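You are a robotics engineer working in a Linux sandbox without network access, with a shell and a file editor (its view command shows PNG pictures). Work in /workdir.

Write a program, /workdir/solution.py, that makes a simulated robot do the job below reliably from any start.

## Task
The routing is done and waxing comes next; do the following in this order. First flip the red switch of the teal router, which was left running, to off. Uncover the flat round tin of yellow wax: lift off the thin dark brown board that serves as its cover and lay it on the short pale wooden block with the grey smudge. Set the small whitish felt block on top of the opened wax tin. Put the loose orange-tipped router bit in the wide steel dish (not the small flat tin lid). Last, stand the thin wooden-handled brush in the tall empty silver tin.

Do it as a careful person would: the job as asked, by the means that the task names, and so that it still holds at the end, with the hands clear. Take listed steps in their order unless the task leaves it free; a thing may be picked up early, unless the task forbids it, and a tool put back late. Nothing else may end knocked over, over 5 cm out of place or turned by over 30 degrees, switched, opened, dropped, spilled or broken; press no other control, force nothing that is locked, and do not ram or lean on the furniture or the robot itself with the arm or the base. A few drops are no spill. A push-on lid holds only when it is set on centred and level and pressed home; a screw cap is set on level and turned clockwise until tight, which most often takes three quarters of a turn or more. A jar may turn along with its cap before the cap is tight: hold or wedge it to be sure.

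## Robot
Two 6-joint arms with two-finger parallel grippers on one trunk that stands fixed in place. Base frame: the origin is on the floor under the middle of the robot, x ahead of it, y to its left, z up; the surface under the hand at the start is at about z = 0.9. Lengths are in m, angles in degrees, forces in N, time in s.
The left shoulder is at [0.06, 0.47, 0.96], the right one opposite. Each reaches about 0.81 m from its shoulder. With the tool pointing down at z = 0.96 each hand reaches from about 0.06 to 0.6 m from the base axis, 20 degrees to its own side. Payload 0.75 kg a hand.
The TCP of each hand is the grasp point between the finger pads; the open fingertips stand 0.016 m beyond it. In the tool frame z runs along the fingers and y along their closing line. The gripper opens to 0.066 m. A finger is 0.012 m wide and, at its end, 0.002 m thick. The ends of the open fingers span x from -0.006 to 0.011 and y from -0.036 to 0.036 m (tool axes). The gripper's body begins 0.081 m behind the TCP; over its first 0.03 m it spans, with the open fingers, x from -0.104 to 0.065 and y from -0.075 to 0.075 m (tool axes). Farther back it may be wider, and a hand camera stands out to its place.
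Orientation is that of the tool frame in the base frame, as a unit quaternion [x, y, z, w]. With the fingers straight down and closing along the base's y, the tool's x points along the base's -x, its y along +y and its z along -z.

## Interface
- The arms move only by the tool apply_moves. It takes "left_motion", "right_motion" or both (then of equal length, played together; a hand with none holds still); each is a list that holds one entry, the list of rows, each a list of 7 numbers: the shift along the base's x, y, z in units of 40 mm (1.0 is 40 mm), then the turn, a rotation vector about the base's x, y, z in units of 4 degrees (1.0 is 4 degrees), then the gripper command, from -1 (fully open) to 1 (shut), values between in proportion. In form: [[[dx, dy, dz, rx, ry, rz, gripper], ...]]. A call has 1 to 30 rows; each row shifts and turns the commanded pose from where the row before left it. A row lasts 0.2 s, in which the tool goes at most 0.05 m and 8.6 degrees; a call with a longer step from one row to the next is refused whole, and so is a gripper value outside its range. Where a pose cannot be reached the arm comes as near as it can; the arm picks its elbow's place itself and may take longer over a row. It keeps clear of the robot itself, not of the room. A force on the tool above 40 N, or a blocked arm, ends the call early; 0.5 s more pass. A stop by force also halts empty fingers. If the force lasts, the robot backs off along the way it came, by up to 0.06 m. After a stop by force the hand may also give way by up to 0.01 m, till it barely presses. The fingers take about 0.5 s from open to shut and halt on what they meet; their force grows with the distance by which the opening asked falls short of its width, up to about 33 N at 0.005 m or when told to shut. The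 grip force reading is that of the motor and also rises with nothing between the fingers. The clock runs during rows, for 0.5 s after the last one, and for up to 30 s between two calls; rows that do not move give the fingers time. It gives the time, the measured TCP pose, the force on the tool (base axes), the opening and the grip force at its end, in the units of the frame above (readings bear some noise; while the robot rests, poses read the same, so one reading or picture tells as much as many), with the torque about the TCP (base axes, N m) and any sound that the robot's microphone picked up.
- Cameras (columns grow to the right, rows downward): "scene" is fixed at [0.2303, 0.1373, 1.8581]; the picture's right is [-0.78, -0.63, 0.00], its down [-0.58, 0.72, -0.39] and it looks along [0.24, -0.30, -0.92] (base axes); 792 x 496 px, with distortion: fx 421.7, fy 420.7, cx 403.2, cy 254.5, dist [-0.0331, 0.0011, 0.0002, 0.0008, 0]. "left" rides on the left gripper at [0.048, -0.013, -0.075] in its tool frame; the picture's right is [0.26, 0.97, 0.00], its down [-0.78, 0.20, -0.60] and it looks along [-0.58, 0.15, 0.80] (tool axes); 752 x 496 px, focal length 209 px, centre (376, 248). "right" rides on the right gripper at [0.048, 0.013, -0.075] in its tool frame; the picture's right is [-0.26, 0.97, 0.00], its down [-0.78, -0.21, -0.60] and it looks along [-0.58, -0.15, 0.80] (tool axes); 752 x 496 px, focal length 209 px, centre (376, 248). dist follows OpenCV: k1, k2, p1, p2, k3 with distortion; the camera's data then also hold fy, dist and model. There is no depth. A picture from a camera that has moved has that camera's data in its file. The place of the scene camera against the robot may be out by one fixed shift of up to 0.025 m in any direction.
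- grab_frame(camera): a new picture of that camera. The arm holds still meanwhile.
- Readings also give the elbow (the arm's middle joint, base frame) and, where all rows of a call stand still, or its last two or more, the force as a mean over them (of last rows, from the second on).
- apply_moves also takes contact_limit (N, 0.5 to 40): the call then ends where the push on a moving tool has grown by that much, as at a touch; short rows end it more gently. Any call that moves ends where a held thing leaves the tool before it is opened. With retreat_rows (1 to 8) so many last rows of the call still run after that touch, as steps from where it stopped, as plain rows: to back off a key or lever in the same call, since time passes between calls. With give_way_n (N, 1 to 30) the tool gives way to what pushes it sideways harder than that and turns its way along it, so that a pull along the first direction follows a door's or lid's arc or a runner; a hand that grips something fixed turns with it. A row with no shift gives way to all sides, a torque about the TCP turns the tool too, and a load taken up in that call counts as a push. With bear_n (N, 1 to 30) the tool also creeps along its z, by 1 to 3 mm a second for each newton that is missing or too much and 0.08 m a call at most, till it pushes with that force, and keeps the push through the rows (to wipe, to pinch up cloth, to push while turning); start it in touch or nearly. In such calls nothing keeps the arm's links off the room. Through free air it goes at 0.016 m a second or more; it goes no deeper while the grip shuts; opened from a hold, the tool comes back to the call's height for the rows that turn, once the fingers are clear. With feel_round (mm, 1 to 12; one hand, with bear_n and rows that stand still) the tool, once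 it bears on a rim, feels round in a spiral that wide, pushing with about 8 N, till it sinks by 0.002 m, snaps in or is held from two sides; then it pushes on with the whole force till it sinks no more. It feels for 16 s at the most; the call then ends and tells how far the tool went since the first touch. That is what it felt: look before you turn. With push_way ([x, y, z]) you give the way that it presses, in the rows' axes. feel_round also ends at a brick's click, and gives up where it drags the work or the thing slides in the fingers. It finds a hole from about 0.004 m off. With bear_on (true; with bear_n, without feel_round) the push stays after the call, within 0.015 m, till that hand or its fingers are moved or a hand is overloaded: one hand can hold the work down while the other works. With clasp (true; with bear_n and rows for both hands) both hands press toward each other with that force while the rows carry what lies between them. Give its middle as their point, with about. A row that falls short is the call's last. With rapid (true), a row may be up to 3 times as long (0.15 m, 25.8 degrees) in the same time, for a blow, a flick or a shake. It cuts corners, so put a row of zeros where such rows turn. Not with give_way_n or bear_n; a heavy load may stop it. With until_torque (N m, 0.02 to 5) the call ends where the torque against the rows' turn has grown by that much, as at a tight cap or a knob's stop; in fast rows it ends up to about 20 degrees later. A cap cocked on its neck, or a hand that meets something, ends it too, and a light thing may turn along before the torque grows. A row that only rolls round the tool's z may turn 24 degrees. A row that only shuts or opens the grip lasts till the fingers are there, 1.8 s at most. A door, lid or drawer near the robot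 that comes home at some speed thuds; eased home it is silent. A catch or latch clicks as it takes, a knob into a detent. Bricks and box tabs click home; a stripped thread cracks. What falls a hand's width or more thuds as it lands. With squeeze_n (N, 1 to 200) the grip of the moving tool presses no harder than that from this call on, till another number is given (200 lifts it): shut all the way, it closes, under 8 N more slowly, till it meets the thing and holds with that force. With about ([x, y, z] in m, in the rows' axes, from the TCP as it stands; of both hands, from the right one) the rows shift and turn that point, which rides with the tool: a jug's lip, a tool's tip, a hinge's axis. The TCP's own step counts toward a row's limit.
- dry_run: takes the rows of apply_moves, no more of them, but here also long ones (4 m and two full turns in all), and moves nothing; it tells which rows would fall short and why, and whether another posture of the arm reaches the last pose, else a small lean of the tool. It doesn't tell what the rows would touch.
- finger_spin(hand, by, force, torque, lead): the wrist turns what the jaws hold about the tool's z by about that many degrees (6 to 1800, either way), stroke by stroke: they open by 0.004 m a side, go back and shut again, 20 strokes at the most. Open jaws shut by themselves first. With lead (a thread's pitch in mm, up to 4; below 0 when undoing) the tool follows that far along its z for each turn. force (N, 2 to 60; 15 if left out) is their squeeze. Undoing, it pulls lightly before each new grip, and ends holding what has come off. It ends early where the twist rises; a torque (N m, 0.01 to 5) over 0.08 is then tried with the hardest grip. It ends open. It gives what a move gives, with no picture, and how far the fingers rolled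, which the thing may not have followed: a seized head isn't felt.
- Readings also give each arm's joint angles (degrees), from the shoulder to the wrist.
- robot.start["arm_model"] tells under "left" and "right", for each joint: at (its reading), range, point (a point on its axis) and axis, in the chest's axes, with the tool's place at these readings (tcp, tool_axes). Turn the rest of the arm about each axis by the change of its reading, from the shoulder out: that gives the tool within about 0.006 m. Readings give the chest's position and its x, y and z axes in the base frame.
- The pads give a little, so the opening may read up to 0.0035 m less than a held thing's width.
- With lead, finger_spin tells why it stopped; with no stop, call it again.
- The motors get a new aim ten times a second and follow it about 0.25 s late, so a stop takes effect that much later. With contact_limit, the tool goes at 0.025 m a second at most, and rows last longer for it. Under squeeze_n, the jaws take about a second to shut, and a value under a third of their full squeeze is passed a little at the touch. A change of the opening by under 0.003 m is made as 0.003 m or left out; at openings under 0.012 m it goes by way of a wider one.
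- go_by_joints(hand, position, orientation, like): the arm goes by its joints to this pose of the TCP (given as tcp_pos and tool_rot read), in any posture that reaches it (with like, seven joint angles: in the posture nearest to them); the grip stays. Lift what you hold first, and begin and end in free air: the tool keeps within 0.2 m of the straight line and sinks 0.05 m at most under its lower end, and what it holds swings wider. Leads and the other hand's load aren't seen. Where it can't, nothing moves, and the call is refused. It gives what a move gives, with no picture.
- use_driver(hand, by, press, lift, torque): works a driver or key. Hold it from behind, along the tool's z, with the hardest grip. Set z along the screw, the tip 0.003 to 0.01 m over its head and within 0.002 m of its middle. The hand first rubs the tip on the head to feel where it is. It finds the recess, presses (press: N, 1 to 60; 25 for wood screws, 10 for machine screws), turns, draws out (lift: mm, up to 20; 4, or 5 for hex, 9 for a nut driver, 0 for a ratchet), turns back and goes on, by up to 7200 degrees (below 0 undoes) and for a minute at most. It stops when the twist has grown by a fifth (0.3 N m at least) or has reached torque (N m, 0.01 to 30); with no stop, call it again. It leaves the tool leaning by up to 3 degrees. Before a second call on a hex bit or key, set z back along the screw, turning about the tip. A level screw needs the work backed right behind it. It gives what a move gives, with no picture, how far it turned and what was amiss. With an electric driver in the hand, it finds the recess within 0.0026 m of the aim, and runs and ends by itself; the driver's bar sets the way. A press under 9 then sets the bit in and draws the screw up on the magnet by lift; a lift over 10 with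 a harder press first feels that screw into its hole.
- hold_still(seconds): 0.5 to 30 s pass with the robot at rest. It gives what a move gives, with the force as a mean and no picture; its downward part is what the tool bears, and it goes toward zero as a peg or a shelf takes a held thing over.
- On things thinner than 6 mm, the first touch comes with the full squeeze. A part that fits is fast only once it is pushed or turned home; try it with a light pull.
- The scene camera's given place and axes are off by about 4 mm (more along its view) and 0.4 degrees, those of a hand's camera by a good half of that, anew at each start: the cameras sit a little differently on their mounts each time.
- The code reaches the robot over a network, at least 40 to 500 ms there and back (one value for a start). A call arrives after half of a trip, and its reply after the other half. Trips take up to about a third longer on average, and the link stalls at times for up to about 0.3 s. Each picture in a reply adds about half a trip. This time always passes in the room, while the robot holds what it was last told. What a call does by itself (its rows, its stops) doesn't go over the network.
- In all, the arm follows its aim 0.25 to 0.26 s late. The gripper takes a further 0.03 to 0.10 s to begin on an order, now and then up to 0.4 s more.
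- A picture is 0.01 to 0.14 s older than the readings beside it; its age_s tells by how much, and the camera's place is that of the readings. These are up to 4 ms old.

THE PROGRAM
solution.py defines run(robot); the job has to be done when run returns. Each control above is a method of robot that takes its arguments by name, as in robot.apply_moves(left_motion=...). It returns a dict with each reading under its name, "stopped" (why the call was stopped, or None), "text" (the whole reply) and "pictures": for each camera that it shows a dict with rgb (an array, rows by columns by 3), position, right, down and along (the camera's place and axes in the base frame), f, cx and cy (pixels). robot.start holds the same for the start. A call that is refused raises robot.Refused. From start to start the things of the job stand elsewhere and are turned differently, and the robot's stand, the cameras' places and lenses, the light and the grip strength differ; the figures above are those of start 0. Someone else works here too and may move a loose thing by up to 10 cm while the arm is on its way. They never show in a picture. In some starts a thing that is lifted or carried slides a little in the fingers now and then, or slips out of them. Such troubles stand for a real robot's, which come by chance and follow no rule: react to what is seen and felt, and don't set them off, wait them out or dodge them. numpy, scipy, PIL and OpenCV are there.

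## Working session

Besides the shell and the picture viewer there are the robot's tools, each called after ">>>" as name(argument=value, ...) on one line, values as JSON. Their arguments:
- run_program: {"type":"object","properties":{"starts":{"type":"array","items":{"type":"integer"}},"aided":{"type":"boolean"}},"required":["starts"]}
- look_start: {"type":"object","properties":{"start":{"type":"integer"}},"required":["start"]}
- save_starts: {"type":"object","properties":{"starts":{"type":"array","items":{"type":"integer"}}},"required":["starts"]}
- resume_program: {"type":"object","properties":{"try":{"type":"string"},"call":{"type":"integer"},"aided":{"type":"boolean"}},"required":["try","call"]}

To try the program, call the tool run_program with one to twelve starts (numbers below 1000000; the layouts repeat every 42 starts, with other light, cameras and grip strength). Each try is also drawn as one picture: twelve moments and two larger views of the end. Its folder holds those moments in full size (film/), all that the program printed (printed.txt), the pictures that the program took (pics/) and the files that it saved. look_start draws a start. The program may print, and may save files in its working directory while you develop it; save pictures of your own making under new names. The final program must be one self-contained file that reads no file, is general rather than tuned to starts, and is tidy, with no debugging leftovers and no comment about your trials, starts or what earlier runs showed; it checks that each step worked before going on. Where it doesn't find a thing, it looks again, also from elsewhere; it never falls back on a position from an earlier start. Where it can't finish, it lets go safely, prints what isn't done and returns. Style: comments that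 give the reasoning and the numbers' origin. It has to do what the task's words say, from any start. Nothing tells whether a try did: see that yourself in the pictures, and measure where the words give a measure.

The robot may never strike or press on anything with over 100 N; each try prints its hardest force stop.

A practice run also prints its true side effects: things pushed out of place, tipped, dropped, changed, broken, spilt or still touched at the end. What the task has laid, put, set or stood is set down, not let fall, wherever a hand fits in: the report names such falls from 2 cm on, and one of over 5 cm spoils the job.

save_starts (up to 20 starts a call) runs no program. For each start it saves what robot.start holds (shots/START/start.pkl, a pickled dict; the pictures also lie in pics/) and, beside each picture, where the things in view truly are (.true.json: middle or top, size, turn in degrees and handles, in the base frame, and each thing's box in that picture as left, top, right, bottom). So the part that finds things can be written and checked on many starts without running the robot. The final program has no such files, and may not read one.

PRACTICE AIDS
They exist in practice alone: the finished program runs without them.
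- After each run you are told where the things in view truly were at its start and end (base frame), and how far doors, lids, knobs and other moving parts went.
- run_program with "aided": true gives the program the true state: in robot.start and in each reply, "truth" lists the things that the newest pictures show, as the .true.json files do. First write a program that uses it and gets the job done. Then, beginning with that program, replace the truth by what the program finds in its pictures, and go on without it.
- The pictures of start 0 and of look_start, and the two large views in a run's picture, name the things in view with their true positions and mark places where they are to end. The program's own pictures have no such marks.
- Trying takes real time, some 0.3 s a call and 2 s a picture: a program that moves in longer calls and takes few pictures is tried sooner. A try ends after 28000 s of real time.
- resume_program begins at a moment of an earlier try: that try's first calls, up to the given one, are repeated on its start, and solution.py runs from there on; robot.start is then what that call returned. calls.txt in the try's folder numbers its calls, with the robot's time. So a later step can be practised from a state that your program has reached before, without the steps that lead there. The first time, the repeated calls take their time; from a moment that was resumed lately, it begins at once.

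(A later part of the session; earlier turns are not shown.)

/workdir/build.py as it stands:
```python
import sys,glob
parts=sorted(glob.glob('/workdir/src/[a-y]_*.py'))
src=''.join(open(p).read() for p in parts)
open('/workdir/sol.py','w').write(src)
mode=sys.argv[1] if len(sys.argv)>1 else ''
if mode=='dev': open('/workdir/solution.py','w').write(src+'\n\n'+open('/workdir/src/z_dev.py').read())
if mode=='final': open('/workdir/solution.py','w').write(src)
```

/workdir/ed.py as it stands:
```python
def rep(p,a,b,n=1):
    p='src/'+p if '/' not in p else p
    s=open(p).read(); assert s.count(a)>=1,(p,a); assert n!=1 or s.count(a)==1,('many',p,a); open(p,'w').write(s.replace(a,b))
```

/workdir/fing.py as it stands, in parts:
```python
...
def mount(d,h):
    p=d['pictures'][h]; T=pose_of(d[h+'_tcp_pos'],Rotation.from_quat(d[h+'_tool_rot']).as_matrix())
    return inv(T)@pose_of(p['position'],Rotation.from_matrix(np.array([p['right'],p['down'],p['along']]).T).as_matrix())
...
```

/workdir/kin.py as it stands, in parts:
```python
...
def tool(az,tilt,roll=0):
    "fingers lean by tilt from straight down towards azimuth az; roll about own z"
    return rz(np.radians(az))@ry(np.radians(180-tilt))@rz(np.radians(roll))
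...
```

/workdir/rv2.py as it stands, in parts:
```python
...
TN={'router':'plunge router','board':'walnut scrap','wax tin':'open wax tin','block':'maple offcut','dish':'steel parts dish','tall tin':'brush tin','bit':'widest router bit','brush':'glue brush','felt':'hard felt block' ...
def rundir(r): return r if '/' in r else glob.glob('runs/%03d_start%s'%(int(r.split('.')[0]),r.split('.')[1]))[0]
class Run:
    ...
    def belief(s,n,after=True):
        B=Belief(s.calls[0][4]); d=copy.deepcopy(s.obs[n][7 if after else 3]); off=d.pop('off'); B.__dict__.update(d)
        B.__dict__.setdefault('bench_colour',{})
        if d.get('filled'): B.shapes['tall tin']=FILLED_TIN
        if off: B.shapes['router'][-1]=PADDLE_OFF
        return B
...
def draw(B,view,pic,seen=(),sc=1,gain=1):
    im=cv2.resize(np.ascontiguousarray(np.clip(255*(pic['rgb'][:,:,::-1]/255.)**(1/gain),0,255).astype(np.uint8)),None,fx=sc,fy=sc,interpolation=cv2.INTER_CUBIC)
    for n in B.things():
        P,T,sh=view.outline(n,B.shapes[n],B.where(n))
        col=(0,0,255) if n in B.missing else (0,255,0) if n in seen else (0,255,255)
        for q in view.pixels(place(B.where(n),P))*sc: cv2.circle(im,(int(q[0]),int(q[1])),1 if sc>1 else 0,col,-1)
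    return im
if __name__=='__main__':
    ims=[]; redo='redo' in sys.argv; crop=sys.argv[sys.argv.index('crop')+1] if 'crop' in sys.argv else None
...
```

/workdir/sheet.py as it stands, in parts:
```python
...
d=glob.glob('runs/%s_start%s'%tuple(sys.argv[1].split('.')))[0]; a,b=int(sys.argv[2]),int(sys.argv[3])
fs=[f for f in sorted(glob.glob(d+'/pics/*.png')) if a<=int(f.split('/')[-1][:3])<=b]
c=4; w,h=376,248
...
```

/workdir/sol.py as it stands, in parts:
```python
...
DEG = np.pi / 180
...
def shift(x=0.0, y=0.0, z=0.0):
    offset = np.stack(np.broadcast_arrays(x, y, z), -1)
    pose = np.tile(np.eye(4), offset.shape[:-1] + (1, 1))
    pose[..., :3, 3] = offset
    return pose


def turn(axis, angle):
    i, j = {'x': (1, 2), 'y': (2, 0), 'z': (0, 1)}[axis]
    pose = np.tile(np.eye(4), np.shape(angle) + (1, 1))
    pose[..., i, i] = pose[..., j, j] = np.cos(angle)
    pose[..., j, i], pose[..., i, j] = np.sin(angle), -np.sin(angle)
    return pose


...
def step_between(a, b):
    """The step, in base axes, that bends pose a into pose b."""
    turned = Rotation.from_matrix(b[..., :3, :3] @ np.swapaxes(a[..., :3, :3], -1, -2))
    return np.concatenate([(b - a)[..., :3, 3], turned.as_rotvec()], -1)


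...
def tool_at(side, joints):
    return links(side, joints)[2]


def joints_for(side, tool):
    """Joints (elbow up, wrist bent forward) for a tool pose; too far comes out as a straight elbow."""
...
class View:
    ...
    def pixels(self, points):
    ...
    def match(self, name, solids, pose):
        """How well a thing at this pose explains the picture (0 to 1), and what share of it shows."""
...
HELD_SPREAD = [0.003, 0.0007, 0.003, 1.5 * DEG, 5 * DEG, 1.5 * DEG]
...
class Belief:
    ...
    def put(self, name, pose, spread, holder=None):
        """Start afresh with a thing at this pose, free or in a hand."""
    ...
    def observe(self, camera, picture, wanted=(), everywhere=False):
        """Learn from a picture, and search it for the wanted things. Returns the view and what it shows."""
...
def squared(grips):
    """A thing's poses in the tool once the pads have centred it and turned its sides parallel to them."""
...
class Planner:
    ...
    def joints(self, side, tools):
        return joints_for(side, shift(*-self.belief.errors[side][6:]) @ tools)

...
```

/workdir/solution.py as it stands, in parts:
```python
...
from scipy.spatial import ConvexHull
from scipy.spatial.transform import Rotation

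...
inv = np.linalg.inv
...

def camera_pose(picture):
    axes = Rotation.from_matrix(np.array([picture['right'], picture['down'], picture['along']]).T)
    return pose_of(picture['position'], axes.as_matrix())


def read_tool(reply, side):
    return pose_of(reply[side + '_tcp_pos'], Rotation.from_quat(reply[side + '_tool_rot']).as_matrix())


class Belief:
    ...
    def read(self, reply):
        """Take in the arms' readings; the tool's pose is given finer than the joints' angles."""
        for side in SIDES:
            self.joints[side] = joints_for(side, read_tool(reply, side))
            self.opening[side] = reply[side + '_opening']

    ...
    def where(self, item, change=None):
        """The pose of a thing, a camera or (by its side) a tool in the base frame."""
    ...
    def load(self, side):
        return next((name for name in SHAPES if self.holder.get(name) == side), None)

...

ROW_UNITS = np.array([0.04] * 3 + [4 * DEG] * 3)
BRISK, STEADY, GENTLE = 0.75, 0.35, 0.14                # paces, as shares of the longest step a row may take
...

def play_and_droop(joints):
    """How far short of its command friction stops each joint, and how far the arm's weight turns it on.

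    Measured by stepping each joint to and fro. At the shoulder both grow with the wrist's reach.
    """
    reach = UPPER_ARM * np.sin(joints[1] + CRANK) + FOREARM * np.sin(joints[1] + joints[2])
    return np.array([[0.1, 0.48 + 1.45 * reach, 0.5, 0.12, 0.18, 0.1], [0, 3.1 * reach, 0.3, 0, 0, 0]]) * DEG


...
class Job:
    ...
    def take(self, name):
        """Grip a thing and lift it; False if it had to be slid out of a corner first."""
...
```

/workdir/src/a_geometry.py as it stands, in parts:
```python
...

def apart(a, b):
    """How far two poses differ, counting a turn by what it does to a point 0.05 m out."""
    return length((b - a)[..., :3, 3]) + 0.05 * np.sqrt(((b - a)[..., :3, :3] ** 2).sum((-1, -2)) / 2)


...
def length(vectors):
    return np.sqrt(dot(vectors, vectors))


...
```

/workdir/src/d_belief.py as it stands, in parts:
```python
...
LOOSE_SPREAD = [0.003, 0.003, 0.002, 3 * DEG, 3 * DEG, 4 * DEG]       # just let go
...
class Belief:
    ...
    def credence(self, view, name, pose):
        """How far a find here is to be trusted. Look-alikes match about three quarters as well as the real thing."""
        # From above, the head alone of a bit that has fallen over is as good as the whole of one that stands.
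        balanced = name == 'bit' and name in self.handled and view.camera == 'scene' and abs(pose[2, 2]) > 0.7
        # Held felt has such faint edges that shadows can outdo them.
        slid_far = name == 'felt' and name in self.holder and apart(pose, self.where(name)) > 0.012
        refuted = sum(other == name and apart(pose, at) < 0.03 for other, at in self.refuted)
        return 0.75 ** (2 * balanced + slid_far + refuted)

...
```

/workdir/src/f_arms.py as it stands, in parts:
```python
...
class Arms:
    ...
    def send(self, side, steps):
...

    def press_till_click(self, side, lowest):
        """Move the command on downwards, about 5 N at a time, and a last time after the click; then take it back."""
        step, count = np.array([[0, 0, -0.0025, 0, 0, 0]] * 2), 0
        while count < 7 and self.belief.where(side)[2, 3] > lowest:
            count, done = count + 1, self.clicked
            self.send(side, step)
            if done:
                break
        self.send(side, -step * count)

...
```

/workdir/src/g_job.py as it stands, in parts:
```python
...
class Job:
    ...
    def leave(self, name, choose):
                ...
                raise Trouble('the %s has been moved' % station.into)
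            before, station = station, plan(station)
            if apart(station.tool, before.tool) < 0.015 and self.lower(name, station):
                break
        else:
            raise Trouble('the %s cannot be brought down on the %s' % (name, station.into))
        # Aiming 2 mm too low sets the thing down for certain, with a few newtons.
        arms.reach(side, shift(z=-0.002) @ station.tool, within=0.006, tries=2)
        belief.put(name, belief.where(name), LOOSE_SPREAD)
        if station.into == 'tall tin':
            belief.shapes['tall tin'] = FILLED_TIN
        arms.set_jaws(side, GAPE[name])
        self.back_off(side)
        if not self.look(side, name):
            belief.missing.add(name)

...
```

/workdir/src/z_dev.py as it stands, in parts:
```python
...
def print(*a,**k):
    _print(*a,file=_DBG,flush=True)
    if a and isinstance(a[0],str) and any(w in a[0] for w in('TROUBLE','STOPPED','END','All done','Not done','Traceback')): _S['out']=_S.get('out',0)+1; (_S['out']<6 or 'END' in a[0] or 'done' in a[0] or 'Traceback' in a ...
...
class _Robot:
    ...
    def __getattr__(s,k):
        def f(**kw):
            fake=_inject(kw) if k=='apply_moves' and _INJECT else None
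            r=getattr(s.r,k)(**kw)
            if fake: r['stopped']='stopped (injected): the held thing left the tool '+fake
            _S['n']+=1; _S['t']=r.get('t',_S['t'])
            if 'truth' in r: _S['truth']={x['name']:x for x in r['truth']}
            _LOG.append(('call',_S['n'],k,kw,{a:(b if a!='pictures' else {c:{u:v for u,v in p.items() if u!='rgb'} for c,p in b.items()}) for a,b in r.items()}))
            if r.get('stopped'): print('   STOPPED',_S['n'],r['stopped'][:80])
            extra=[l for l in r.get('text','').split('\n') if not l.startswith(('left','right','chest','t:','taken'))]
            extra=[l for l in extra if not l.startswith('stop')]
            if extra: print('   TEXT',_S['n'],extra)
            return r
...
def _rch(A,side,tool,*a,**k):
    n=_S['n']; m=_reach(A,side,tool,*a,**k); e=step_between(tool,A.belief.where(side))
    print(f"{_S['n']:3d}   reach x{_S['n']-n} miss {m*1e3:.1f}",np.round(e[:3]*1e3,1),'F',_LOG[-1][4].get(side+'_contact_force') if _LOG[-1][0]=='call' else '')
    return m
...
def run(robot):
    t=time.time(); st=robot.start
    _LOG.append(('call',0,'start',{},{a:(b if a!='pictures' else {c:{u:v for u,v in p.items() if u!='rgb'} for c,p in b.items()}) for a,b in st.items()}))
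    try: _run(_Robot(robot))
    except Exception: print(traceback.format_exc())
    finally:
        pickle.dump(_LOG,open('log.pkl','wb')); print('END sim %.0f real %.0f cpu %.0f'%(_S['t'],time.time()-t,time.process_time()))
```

```bash
cd /workdir && cat > fake.py <<'E'
"""fake.py run.start : replay an unaided run's pictures through the dev build with ideal arms; writes log.pkl and dbg.txt into the run's folder"""
import sys,glob,json,pickle,os,re,importlib.util,numpy as np
from PIL import Image
r,s=sys.argv[1].split('.'); d=os.path.abspath(glob.glob('runs/%03d_start%s'%(int(r),s))[0])
start=pickle.load(open('shots/%s/start.pkl'%s,'rb'))
src=open(d+'/solution.py').read()+'\n\n'+open('src/z_dev.py').read()
os.chdir(d); G={'__name__':'x'}; exec(compile(src,'x','exec'),G)
G['play_and_droop']=lambda j: np.zeros((2,6))
files=[f for f in sorted(glob.glob('pics/*.png')) if '/000_' not in f]
class Done(BaseException): pass
class R:
    class Refused(Exception): pass
    def __init__(s):
        s.start=start; s.tool={k:G['read_tool'](start,k) for k in('left','right')}; s.op={k:.066 for k in s.tool}
        s.mount={k:np.linalg.inv(s.tool[k])@G['camera_pose'](start['pictures'][k]) for k in s.tool}
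    def reply(s):
        o={'text':'click','stopped':None,'t':0}
        for k,T in s.tool.items():
            o[k+'_tcp_pos']=T[:3,3].tolist(); o[k+'_tool_rot']=G['Rotation'].from_matrix(T[:3,:3]).as_quat().tolist(); o[k+'_opening']=s.op[k]; o[k+'_contact_force']=[0,0,0]
        return o
    def apply_moves(s,**kw):
        (k,(rows,)),=kw.items(); k=k.split('_')[0]
        for row in np.array(rows): s.tool[k]=G['bend'](s.tool[k],row[:6]*G['ROW_UNITS'])
        op=(1-row[6])/2*.066
        if op<.001:
            B=G['_S']['B']; op=s.op[k] if s.op[k]<.06 and B.load(k) else 0
            for n,w in G['WIDTH'].items():
                if op==0 and n in B.handled and np.linalg.norm((B.where(n)-B.where(k))[:3,3])<.075 and getattr(s,'taking',None)==n: op=w-.002
        s.op[k]=op
        return s.reply()
    def grab_frame(s,camera):
        if not files or camera not in files[0]: print('DIVERGED',camera,files[:1]); raise Done
        f=files.pop(0); p=json.load(open(f[:-3]+'json')); p['rgb']=np.array(Image.open(f).convert('RGB'))
        if camera!='scene': s.tool[camera]=G['camera_pose'](p)@np.linalg.inv(s.mount[camera])
        G['_print'](f,file=G['_DBG'])
        return {**s.reply(),'pictures':{camera:p}}
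rob=R(); take=G['Job'].take
def tk(J,name):
    rob.taking=name
    try: return take(J,name)
    finally: rob.taking=None
G['Job'].take=tk
try: G['run'](rob)
except Done: pass
E
export OMP_NUM_THREADS=1; time python3 fake.py 23.252; grep -v route runs/023_start252/dbg.txt | cut -c1-200 | tail -70
```

```text
 85 TROUBLE the arm has no straight way there
DIVERGED scene ['pics/117_right.png']
END sim 0 real 34 cpu 35
   TEXT 56 ['click']
pics/080_left.png
   TEXT 57 ['click']
 57 t0 look left 0.3s  felt 0.77/1.0 mv4 e 
   TEXT 58 ['click']
   TEXT 59 ['click']
pics/084_scene.png
   TEXT 60 ['click']
 60 t0 look scene 0.9s  felt 0.74/1.0 mv2 e 
 60 pick felt left cost 1.5 az -93 tilt 12 q [ 48  34  67   9  71 -96] into wax tin leg [ 0  0 62] 0.2s
   TEXT 61 ['click']
pics/086_left.png
   TEXT 62 ['click']
 62 t0 look left 0.2s  felt 0.67/1.0 mv2 e 
 62 pick felt left cost 1.6 az -93 tilt 12 q [ 48  34  66   9  71 -96] into wax tin leg [ 0  0 62] 0.2s
   TEXT 63 ['click']
 63   reach x1 miss 0.0 [ 0. -0.  0.] F [0, 0, 0]
pics/089_left.png
   TEXT 64 ['click']
 64 t0 look left 0.2s  felt 0.67/1.0 mv2 e 
   TEXT 65 ['click']
 65   reach x1 miss 0.0 [ 0. -0.  0.] F [0, 0, 0]
   TEXT 66 ['click']
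 66   shut 43.0
   TEXT 67 ['click']
   TEXT 68 ['click']
pics/095_left.png
   TEXT 69 ['click']
 69 t0 look left 0.6s  felt 0.58/1.0 mv6 e 
 69 leave  left cost 0.0 az -46 tilt 11 q [ 40  26  75   1  69 -40] into wax tin leg [ 0  0 62] 0.0s
   TEXT 70 ['click']
pics/098_left.png
   TEXT 71 ['click']
 71 t0 look left 0.3s  wax tin 0.79/0.8 mv3 e felt 0.64/0.9 mv5 e 
 71 leave  left cost 0.2 az -38 tilt 11 q [ 40  26  74   0  69 -40] into wax tin leg [ 0  0 62] 0.0s
   TEXT 72 ['click']
pics/100_left.png
   TEXT 73 ['click']
 73 t0 look left 0.3s  wax tin 0.75/0.7 mv3 e felt 0.67/0.9 mv3 e 
 73 leave  left cost 0.2 az -40 tilt 11 q [ 40  26  75   0  69 -42] into wax tin leg [ 0  0 62] 0.0s
   TEXT 74 ['click']
 74   reach x1 miss 0.0 [ 0. -0. -0.] F [0, 0, 0]
   TEXT 75 ['click']
 75   reach x1 miss 0.0 [ 0. -0.  0.] F [0, 0, 0]
pics/103_left.png
   TEXT 76 ['click']
 76 t0 look left 0.8s  wax tin 0.55/0.6 mv3 e felt 0.59/0.9 mv7 e 
   TEXT 77 ['click']
 77   reach x1 miss 0.0 [ 0. -0.  0.] F [0, 0, 0]
   TEXT 78 ['click']
   TEXT 79 ['click']
pics/108_left.png
   TEXT 80 ['click']
 80 t0 look left 0.3s  felt 0.77/1.0 mv4 e 
   TEXT 81 ['click']
pics/110_scene.png
   TEXT 82 ['click']
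 82 t0 look scene 0.9s  bit 0.81/1.0 mv1 e 
 82 pick bit right cost 1.6 az 138 tilt 40 q [  27   24   85   37   88 -117] into dish leg [ 0  0 62] 0.9s
   TEXT 83 ['click']
pics/112_right.png
   TEXT 84 ['click']
 84 t0 look right 0.2s  bit 0.67/1.0 mv2 e 
 84 pick bit right cost 1.7 az 136 tilt 40 q [  27   23   86   37   87 -116] into dish leg [ 0  0 62] 0.2s
   TEXT 85 ['click']
 85 TROUBLE the arm has no straight way there
Trouble: the arm has no straight way there
   TEXT 86 ['click']
   TEXT 87 ['click']
END sim 0 real 34 cpu 35
real	0m35.482s
user	0m34.823s
sys	0m0.326s
```

```bash
cd /workdir && cat > t9.py <<'E'
from rv2 import *
R=Run('23.252'); B=R.belief(84); d=R.dir
def pic(f):
    p=json.load(open(d+'/pics/'+f+'.json')); p['rgb']=np.array(Image.open(d+'/pics/'+f+'.png').convert('RGB')); return p
side='right'; B.opening[side]=.046
v,seen=B.observe(side,pic('117_right'),('bit',))
B.joints[side]=joints_for(side,tool_at(side,B.joints[side])@shift(z=.03))
hand,pose=B.where(side),B.where('bit'); pose = pose @ turn('z', np.arctan2(-pose[:3, 0] @ hand[:3, 1], pose[:3, 1] @ hand[:3, 1]))
grip=inv(hand)@pose; print(grip[:3,3]*1e3, grip[:3,2])
B.handled.add('bit'); B.opening[side]=.016
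B.put('bit',hand@squared(grip),HELD_SPREAD+np.abs(step_between(grip,squared(grip)))*[.5,.1,.5,.5,.5,.5],side)
ims=[]
for f,w in [('122',('bit',)),('126',('dish','bit')),('128',('dish','bit')),('130',('dish','bit')),('134',('dish','bit'))]:
    p=pic(f+'_right'); v,seen=B.observe(side,p,w)
    print(f,seen,'grip',B.poses['bit'][:3,3]*1e3,B.poses['bit'][:3,2],'bit',B.where('bit')[:3,3]*1e3,'dish',B.where('dish')[:3,3]*1e3,'err',B.errors[side][:6]/DEG,B.errors[side][6:]*1e3,[np.round(v.match(k,B.shapes[k],B.where(k)),2) for k in('bit','dish')])
    im=draw(B,v,p,seen,3); c=(v.pixels(B.where('bit')[None,:3,3])[0]*3).astype(int); ims.append(im[c[1]-250:c[1]+250,c[0]-250:c[0]+250])
cv2.imwrite('v/a.png',np.vstack([np.hstack(ims[:3]),np.hstack(ims[3:]+[ims[0]*0])]))
E
export OMP_NUM_THREADS=1; python3 t9.py
```

```text
[15.98  1.25 23.38] [-0.64 -0.   -0.77]
122 ['router', 'dish', 'bit', 'brush'] grip [17.16  0.22 22.09] [-0.62  0.01 -0.79] bit [ 366.51 -176.81  993.95] dish [ 433.38 -304.56  921.54] err [-0.02 -0.69 -0.03  2.63 -3.04 -3.15] [-3.82 -6.63 -0.9 ] [array([0.43, 0.91]), array([0.62, 0.63])]
126 ['router', 'dish', 'bit', 'brush'] grip [16.3   0.05 24.32] [-0.59  0.   -0.81] bit [ 383.46 -334.43  982.69] dish [ 433.01 -304.24  921.73] err [-0.03 -0.68  0.02  2.47 -2.66 -3.03] [-3.46 -6.68 -1.4 ] [array([0.51, 0.93]), array([0.86, 0.82])]
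128 ['router', 'wax tin', 'dish', 'bit', 'brush'] grip [ 7.95 -1.86 40.78] [-0.47  0.05 -0.88] bit [ 445.8  -302.98  967.74] dish [ 433.45 -304.69  921.7 ] err [-0.02 -0.58 -0.1   2.5  -2.5  -3.18] [-3.09 -7.03 -1.22] [array([0.61, 0.82]), array([0.82, 0.62])]
130 ['router', 'wax tin', 'dish', 'tall tin', 'bit', 'brush'] grip [ 8.62 -1.58 42.32] [-0.54  0.03 -0.84] bit [ 444.63 -304.75  987.58] dish [ 432.74 -304.32  921.79] err [-0.02 -0.53 -0.01  2.67 -2.76 -3.2 ] [-2.89 -7.36 -0.87] [array([0.59, 0.87]), array([0.8 , 0.58])]
134 ['router', 'dish', 'bit', 'brush'] grip [ 9.24 -1.78 41.21] [-0.55  0.03 -0.83] bit [ 443.23 -303.88  937.91] dish [ 432.66 -304.4   922.09] err [-0.   -0.45 -0.01  2.72 -2.83 -3.19] [-3.06 -7.41 -0.86] [array([0.68, 0.83]), array([0.82, 0.65])]
```

View /workdir/v/a.png

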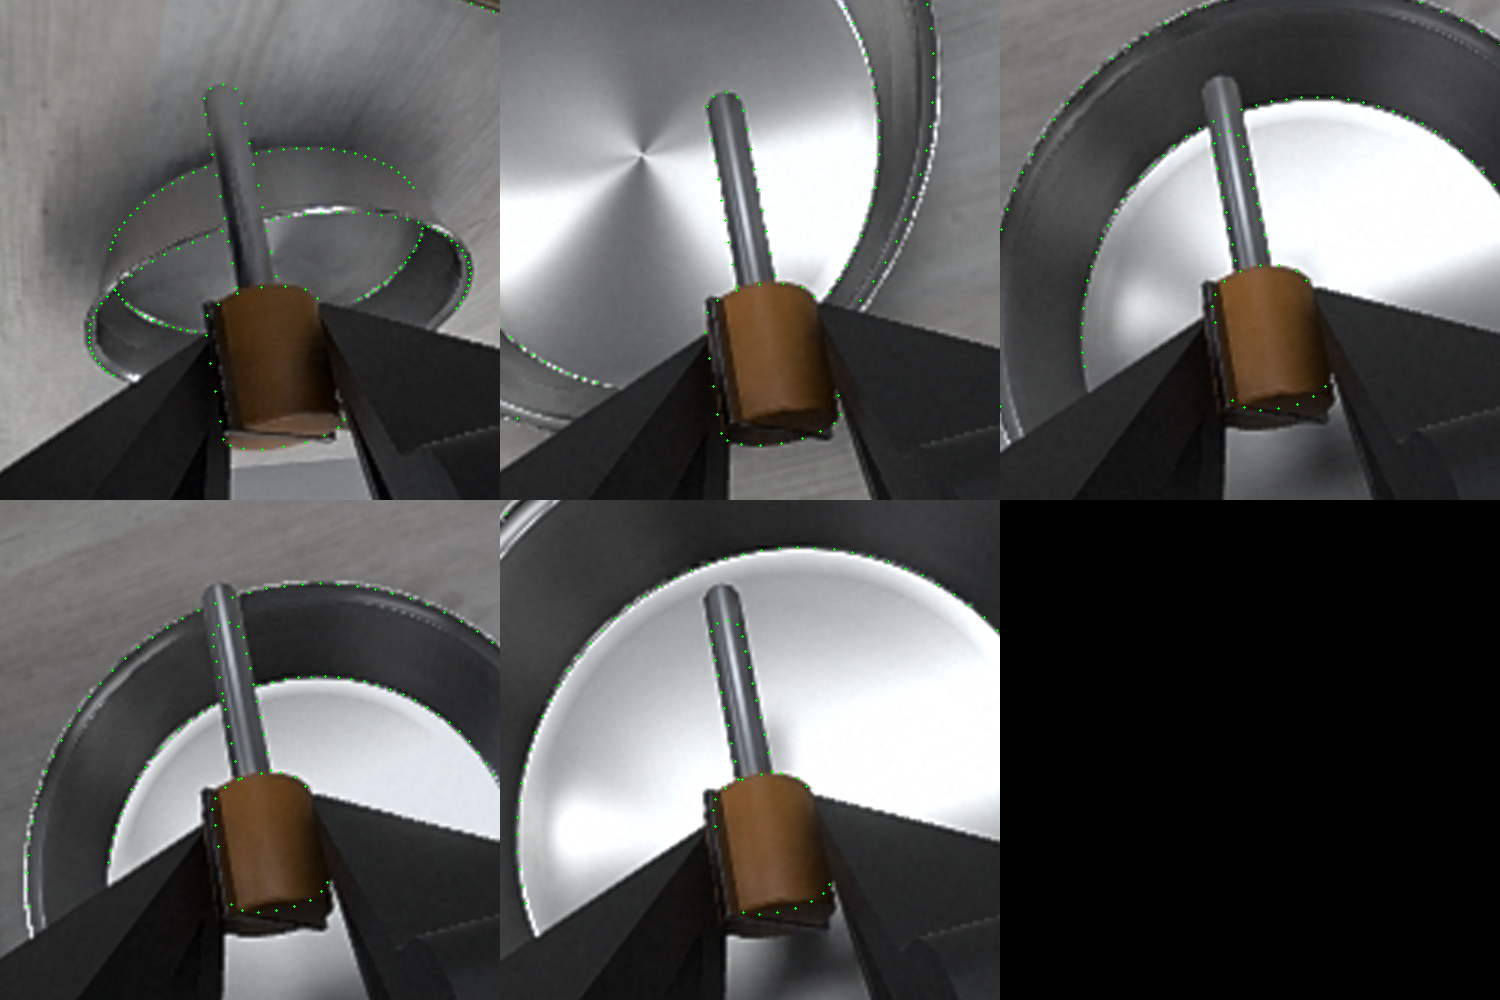

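```bash
cd /workdir && cat > /tmp/e.py <<'E'
import sys; sys.path.insert(0,'/workdir')
from ed import rep
rep('d_belief.py','''        # Held felt has such faint edges that shadows can outdo them.
        slid_far = name == 'felt' and name in self.holder and apart(pose, self.where(name)) > 0.012
''','''        # Held felt has such faint edges that shadows can outdo them. And where part of a held bit's shank does
        # not show, the bit seems smaller and farther off; but its 18 mm head cannot slide far and stay in the pads.
        part = shift(z=0.02 * (name == 'bit'))
        slid_far = (name in ('felt', 'bit') and name in self.holder
                    and apart(pose @ part, self.where(name) @ part, 0.05 * (name == 'felt')) > 0.012)
''')
rep('a_geometry.py','''def apart(a, b):
    """How far two poses differ, counting a turn by what it does to a point 0.05 m out."""
    return length((b - a)[..., :3, 3]) + 0.05 * np.sqrt(''','''def apart(a, b, lever=0.05):
    """How far two poses differ, counting a turn by what it does to a point this far out."""
    return length((b - a)[..., :3, 3]) + lever * np.sqrt(''')
rep('f_arms.py','''    def press_till_click(self''','''    def touch_down(self, side):
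        """Move the command on downwards, 4 mm at a time, till the tool follows by less than half; then let up."""
        step = np.array([[0, 0, -0.002, 0, 0, 0]] * 2)
        for _ in range(6):
            height = self.belief.where(side)[2, 3]
            self.send(side, step)
            if self.belief.where(side)[2, 3] > height - 0.002:
                self.send(side, -step)
                break

    def press_till_click(self''')
rep('g_job.py','''        belief.put(name, belief.where(name), LOOSE_SPREAD)
        if station.into == 'tall tin':''','''        if name == 'bit':       # steel bounces on steel, so here the height is not left to sight
            arms.touch_down(side)
        belief.put(name, belief.where(name), LOOSE_SPREAD)
        if station.into == 'tall tin':''')
E
python3 /tmp/e.py && python3 build.py && export OMP_NUM_THREADS=1 && python3 t9.py && python3 sr.py '022_*,021_*,020_*' bit
```

```text
[15.98  1.25 23.38] [-0.64 -0.   -0.77]
122 ['router', 'dish', 'bit', 'brush'] grip [17.16  0.22 22.09] [-0.62  0.01 -0.79] bit [ 366.51 -176.81  993.95] dish [ 433.38 -304.56  921.54] err [-0.02 -0.69 -0.03  2.63 -3.04 -3.15] [-3.82 -6.63 -0.9 ] [array([0.43, 0.91]), array([0.62, 0.63])]
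126 ['router', 'dish', 'bit', 'brush'] grip [16.3   0.05 24.32] [-0.59  0.   -0.81] bit [ 383.46 -334.43  982.69] dish [ 433.01 -304.24  921.73] err [-0.03 -0.68  0.02  2.47 -2.66 -3.03] [-3.46 -6.68 -1.4 ] [array([0.51, 0.93]), array([0.86, 0.82])]
128 ['router', 'wax tin', 'dish', 'bit', 'brush'] grip [16.21  0.03 24.54] [-0.6  0.  -0.8] bit [ 443.78 -304.85  985.87] dish [ 433.49 -304.69  921.69] err [-0.02 -0.58 -0.1   2.49 -2.5  -3.18] [-3.08 -7.02 -1.22] [array([0.48, 0.93]), array([0.85, 0.61])]
130 ['router', 'wax tin', 'dish', 'tall tin', 'bit', 'brush'] grip [16.1   0.08 24.81] [-0.6 -0.  -0.8] bit [ 438.5  -305.95 1005.65] dish [ 432.74 -304.33  921.79] err [-0.02 -0.54 -0.01  2.67 -2.75 -3.2 ] [-2.88 -7.35 -0.87] [array([0.48, 0.93]), array([0.83, 0.57])]
134 ['router', 'dish', 'bit', 'brush'] grip [16.04 -0.01 24.85] [-0.6  0.  -0.8] bit [ 438.77 -305.03  955.11] dish [ 432.65 -304.41  922.09] err [-0.01 -0.45 -0.01  2.72 -2.83 -3.19] [-3.06 -7.39 -0.86] [array([0.54, 0.93]), array([0.84, 0.65])]
bit 75 xy old [1.6 3.  4.3 5.6 5.9] new [1.8 3.  4.1 5.1 6.2] z old [ 2.8  5.4 12.5] new [3.2 7.  8.9]
```

```bash
cd /workdir && cat > /tmp/e.py <<'E'
import sys; sys.path.insert(0,'/workdir')
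from ed import rep
rep('d_belief.py','''        # Held felt has such faint edges that shadows can outdo them. And where part of a held bit's shank does
        # not show, the bit seems smaller and farther off; but its 18 mm head cannot slide far and stay in the pads.
        part = shift(z=0.02 * (name == 'bit'))
        slid_far = (name in ('felt', 'bit') and name in self.holder
                    and apart(pose @ part, self.where(name) @ part, 0.05 * (name == 'felt')) > 0.012)
        refuted = sum(other == name and apart(pose, at) < 0.03 for other, at in self.refuted)
        return 0.75 ** (2 * balanced + slid_far + refuted)
''','''        held = name if name in self.holder else None
        # Held felt has such faint edges that shadows can outdo them.
        slid_far = held == 'felt' and apart(pose, self.where(name)) > 0.012
        # A held bit whose shank fades into what is behind it seems farther off, with its head beyond the pads.
        slid_out = held == 'bit' and length(((pose - self.where(name)) @ shift(z=0.02))[:3, 3]) > 0.01
        refuted = sum(other == name and apart(pose, at) < 0.03 for other, at in self.refuted)
        return 0.75 ** (2 * balanced + slid_far + slid_out + refuted)
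''')
rep('a_geometry.py','''def apart(a, b, lever=0.05):
    """How far two poses differ, counting a turn by what it does to a point this far out."""
    return length((b - a)[..., :3, 3]) + lever * np.sqrt(''','''def apart(a, b):
    """How far two poses differ, counting a turn by what it does to a point 0.05 m out."""
    return length((b - a)[..., :3, 3]) + 0.05 * np.sqrt(''')
E
python3 /tmp/e.py && python3 build.py dev && export OMP_NUM_THREADS=1 && python3 t9.py | cut -c1-150; grep -n "_INJECT=" solution.py
```

```text
[15.98  1.25 23.38] [-0.64 -0.   -0.77]
122 ['router', 'dish', 'bit', 'brush'] grip [17.16  0.22 22.09] [-0.62  0.01 -0.79] bit [ 366.51 -176.81  993.95] dish [ 433.38 -304.56  921.54] err [
126 ['router', 'dish', 'bit', 'brush'] grip [16.3   0.05 24.32] [-0.59  0.   -0.81] bit [ 383.46 -334.43  982.69] dish [ 433.01 -304.24  921.73] err [
128 ['router', 'wax tin', 'dish', 'bit', 'brush'] grip [16.21  0.03 24.54] [-0.6  0.  -0.8] bit [ 443.78 -304.85  985.87] dish [ 433.49 -304.69  921.6
130 ['router', 'wax tin', 'dish', 'tall tin', 'bit', 'brush'] grip [16.1   0.08 24.81] [-0.6 -0.  -0.8] bit [ 438.5  -305.95 1005.65] dish [ 432.74 -3
134 ['router', 'dish', 'bit', 'brush'] grip [16.04 -0.01 24.85] [-0.6  0.  -0.8] bit [ 438.77 -305.03  955.11] dish [ 432.65 -304.41  922.09] err [-0.
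1858:_INJECT=False; _RNG=np.random.default_rng(); _DROP={}
```

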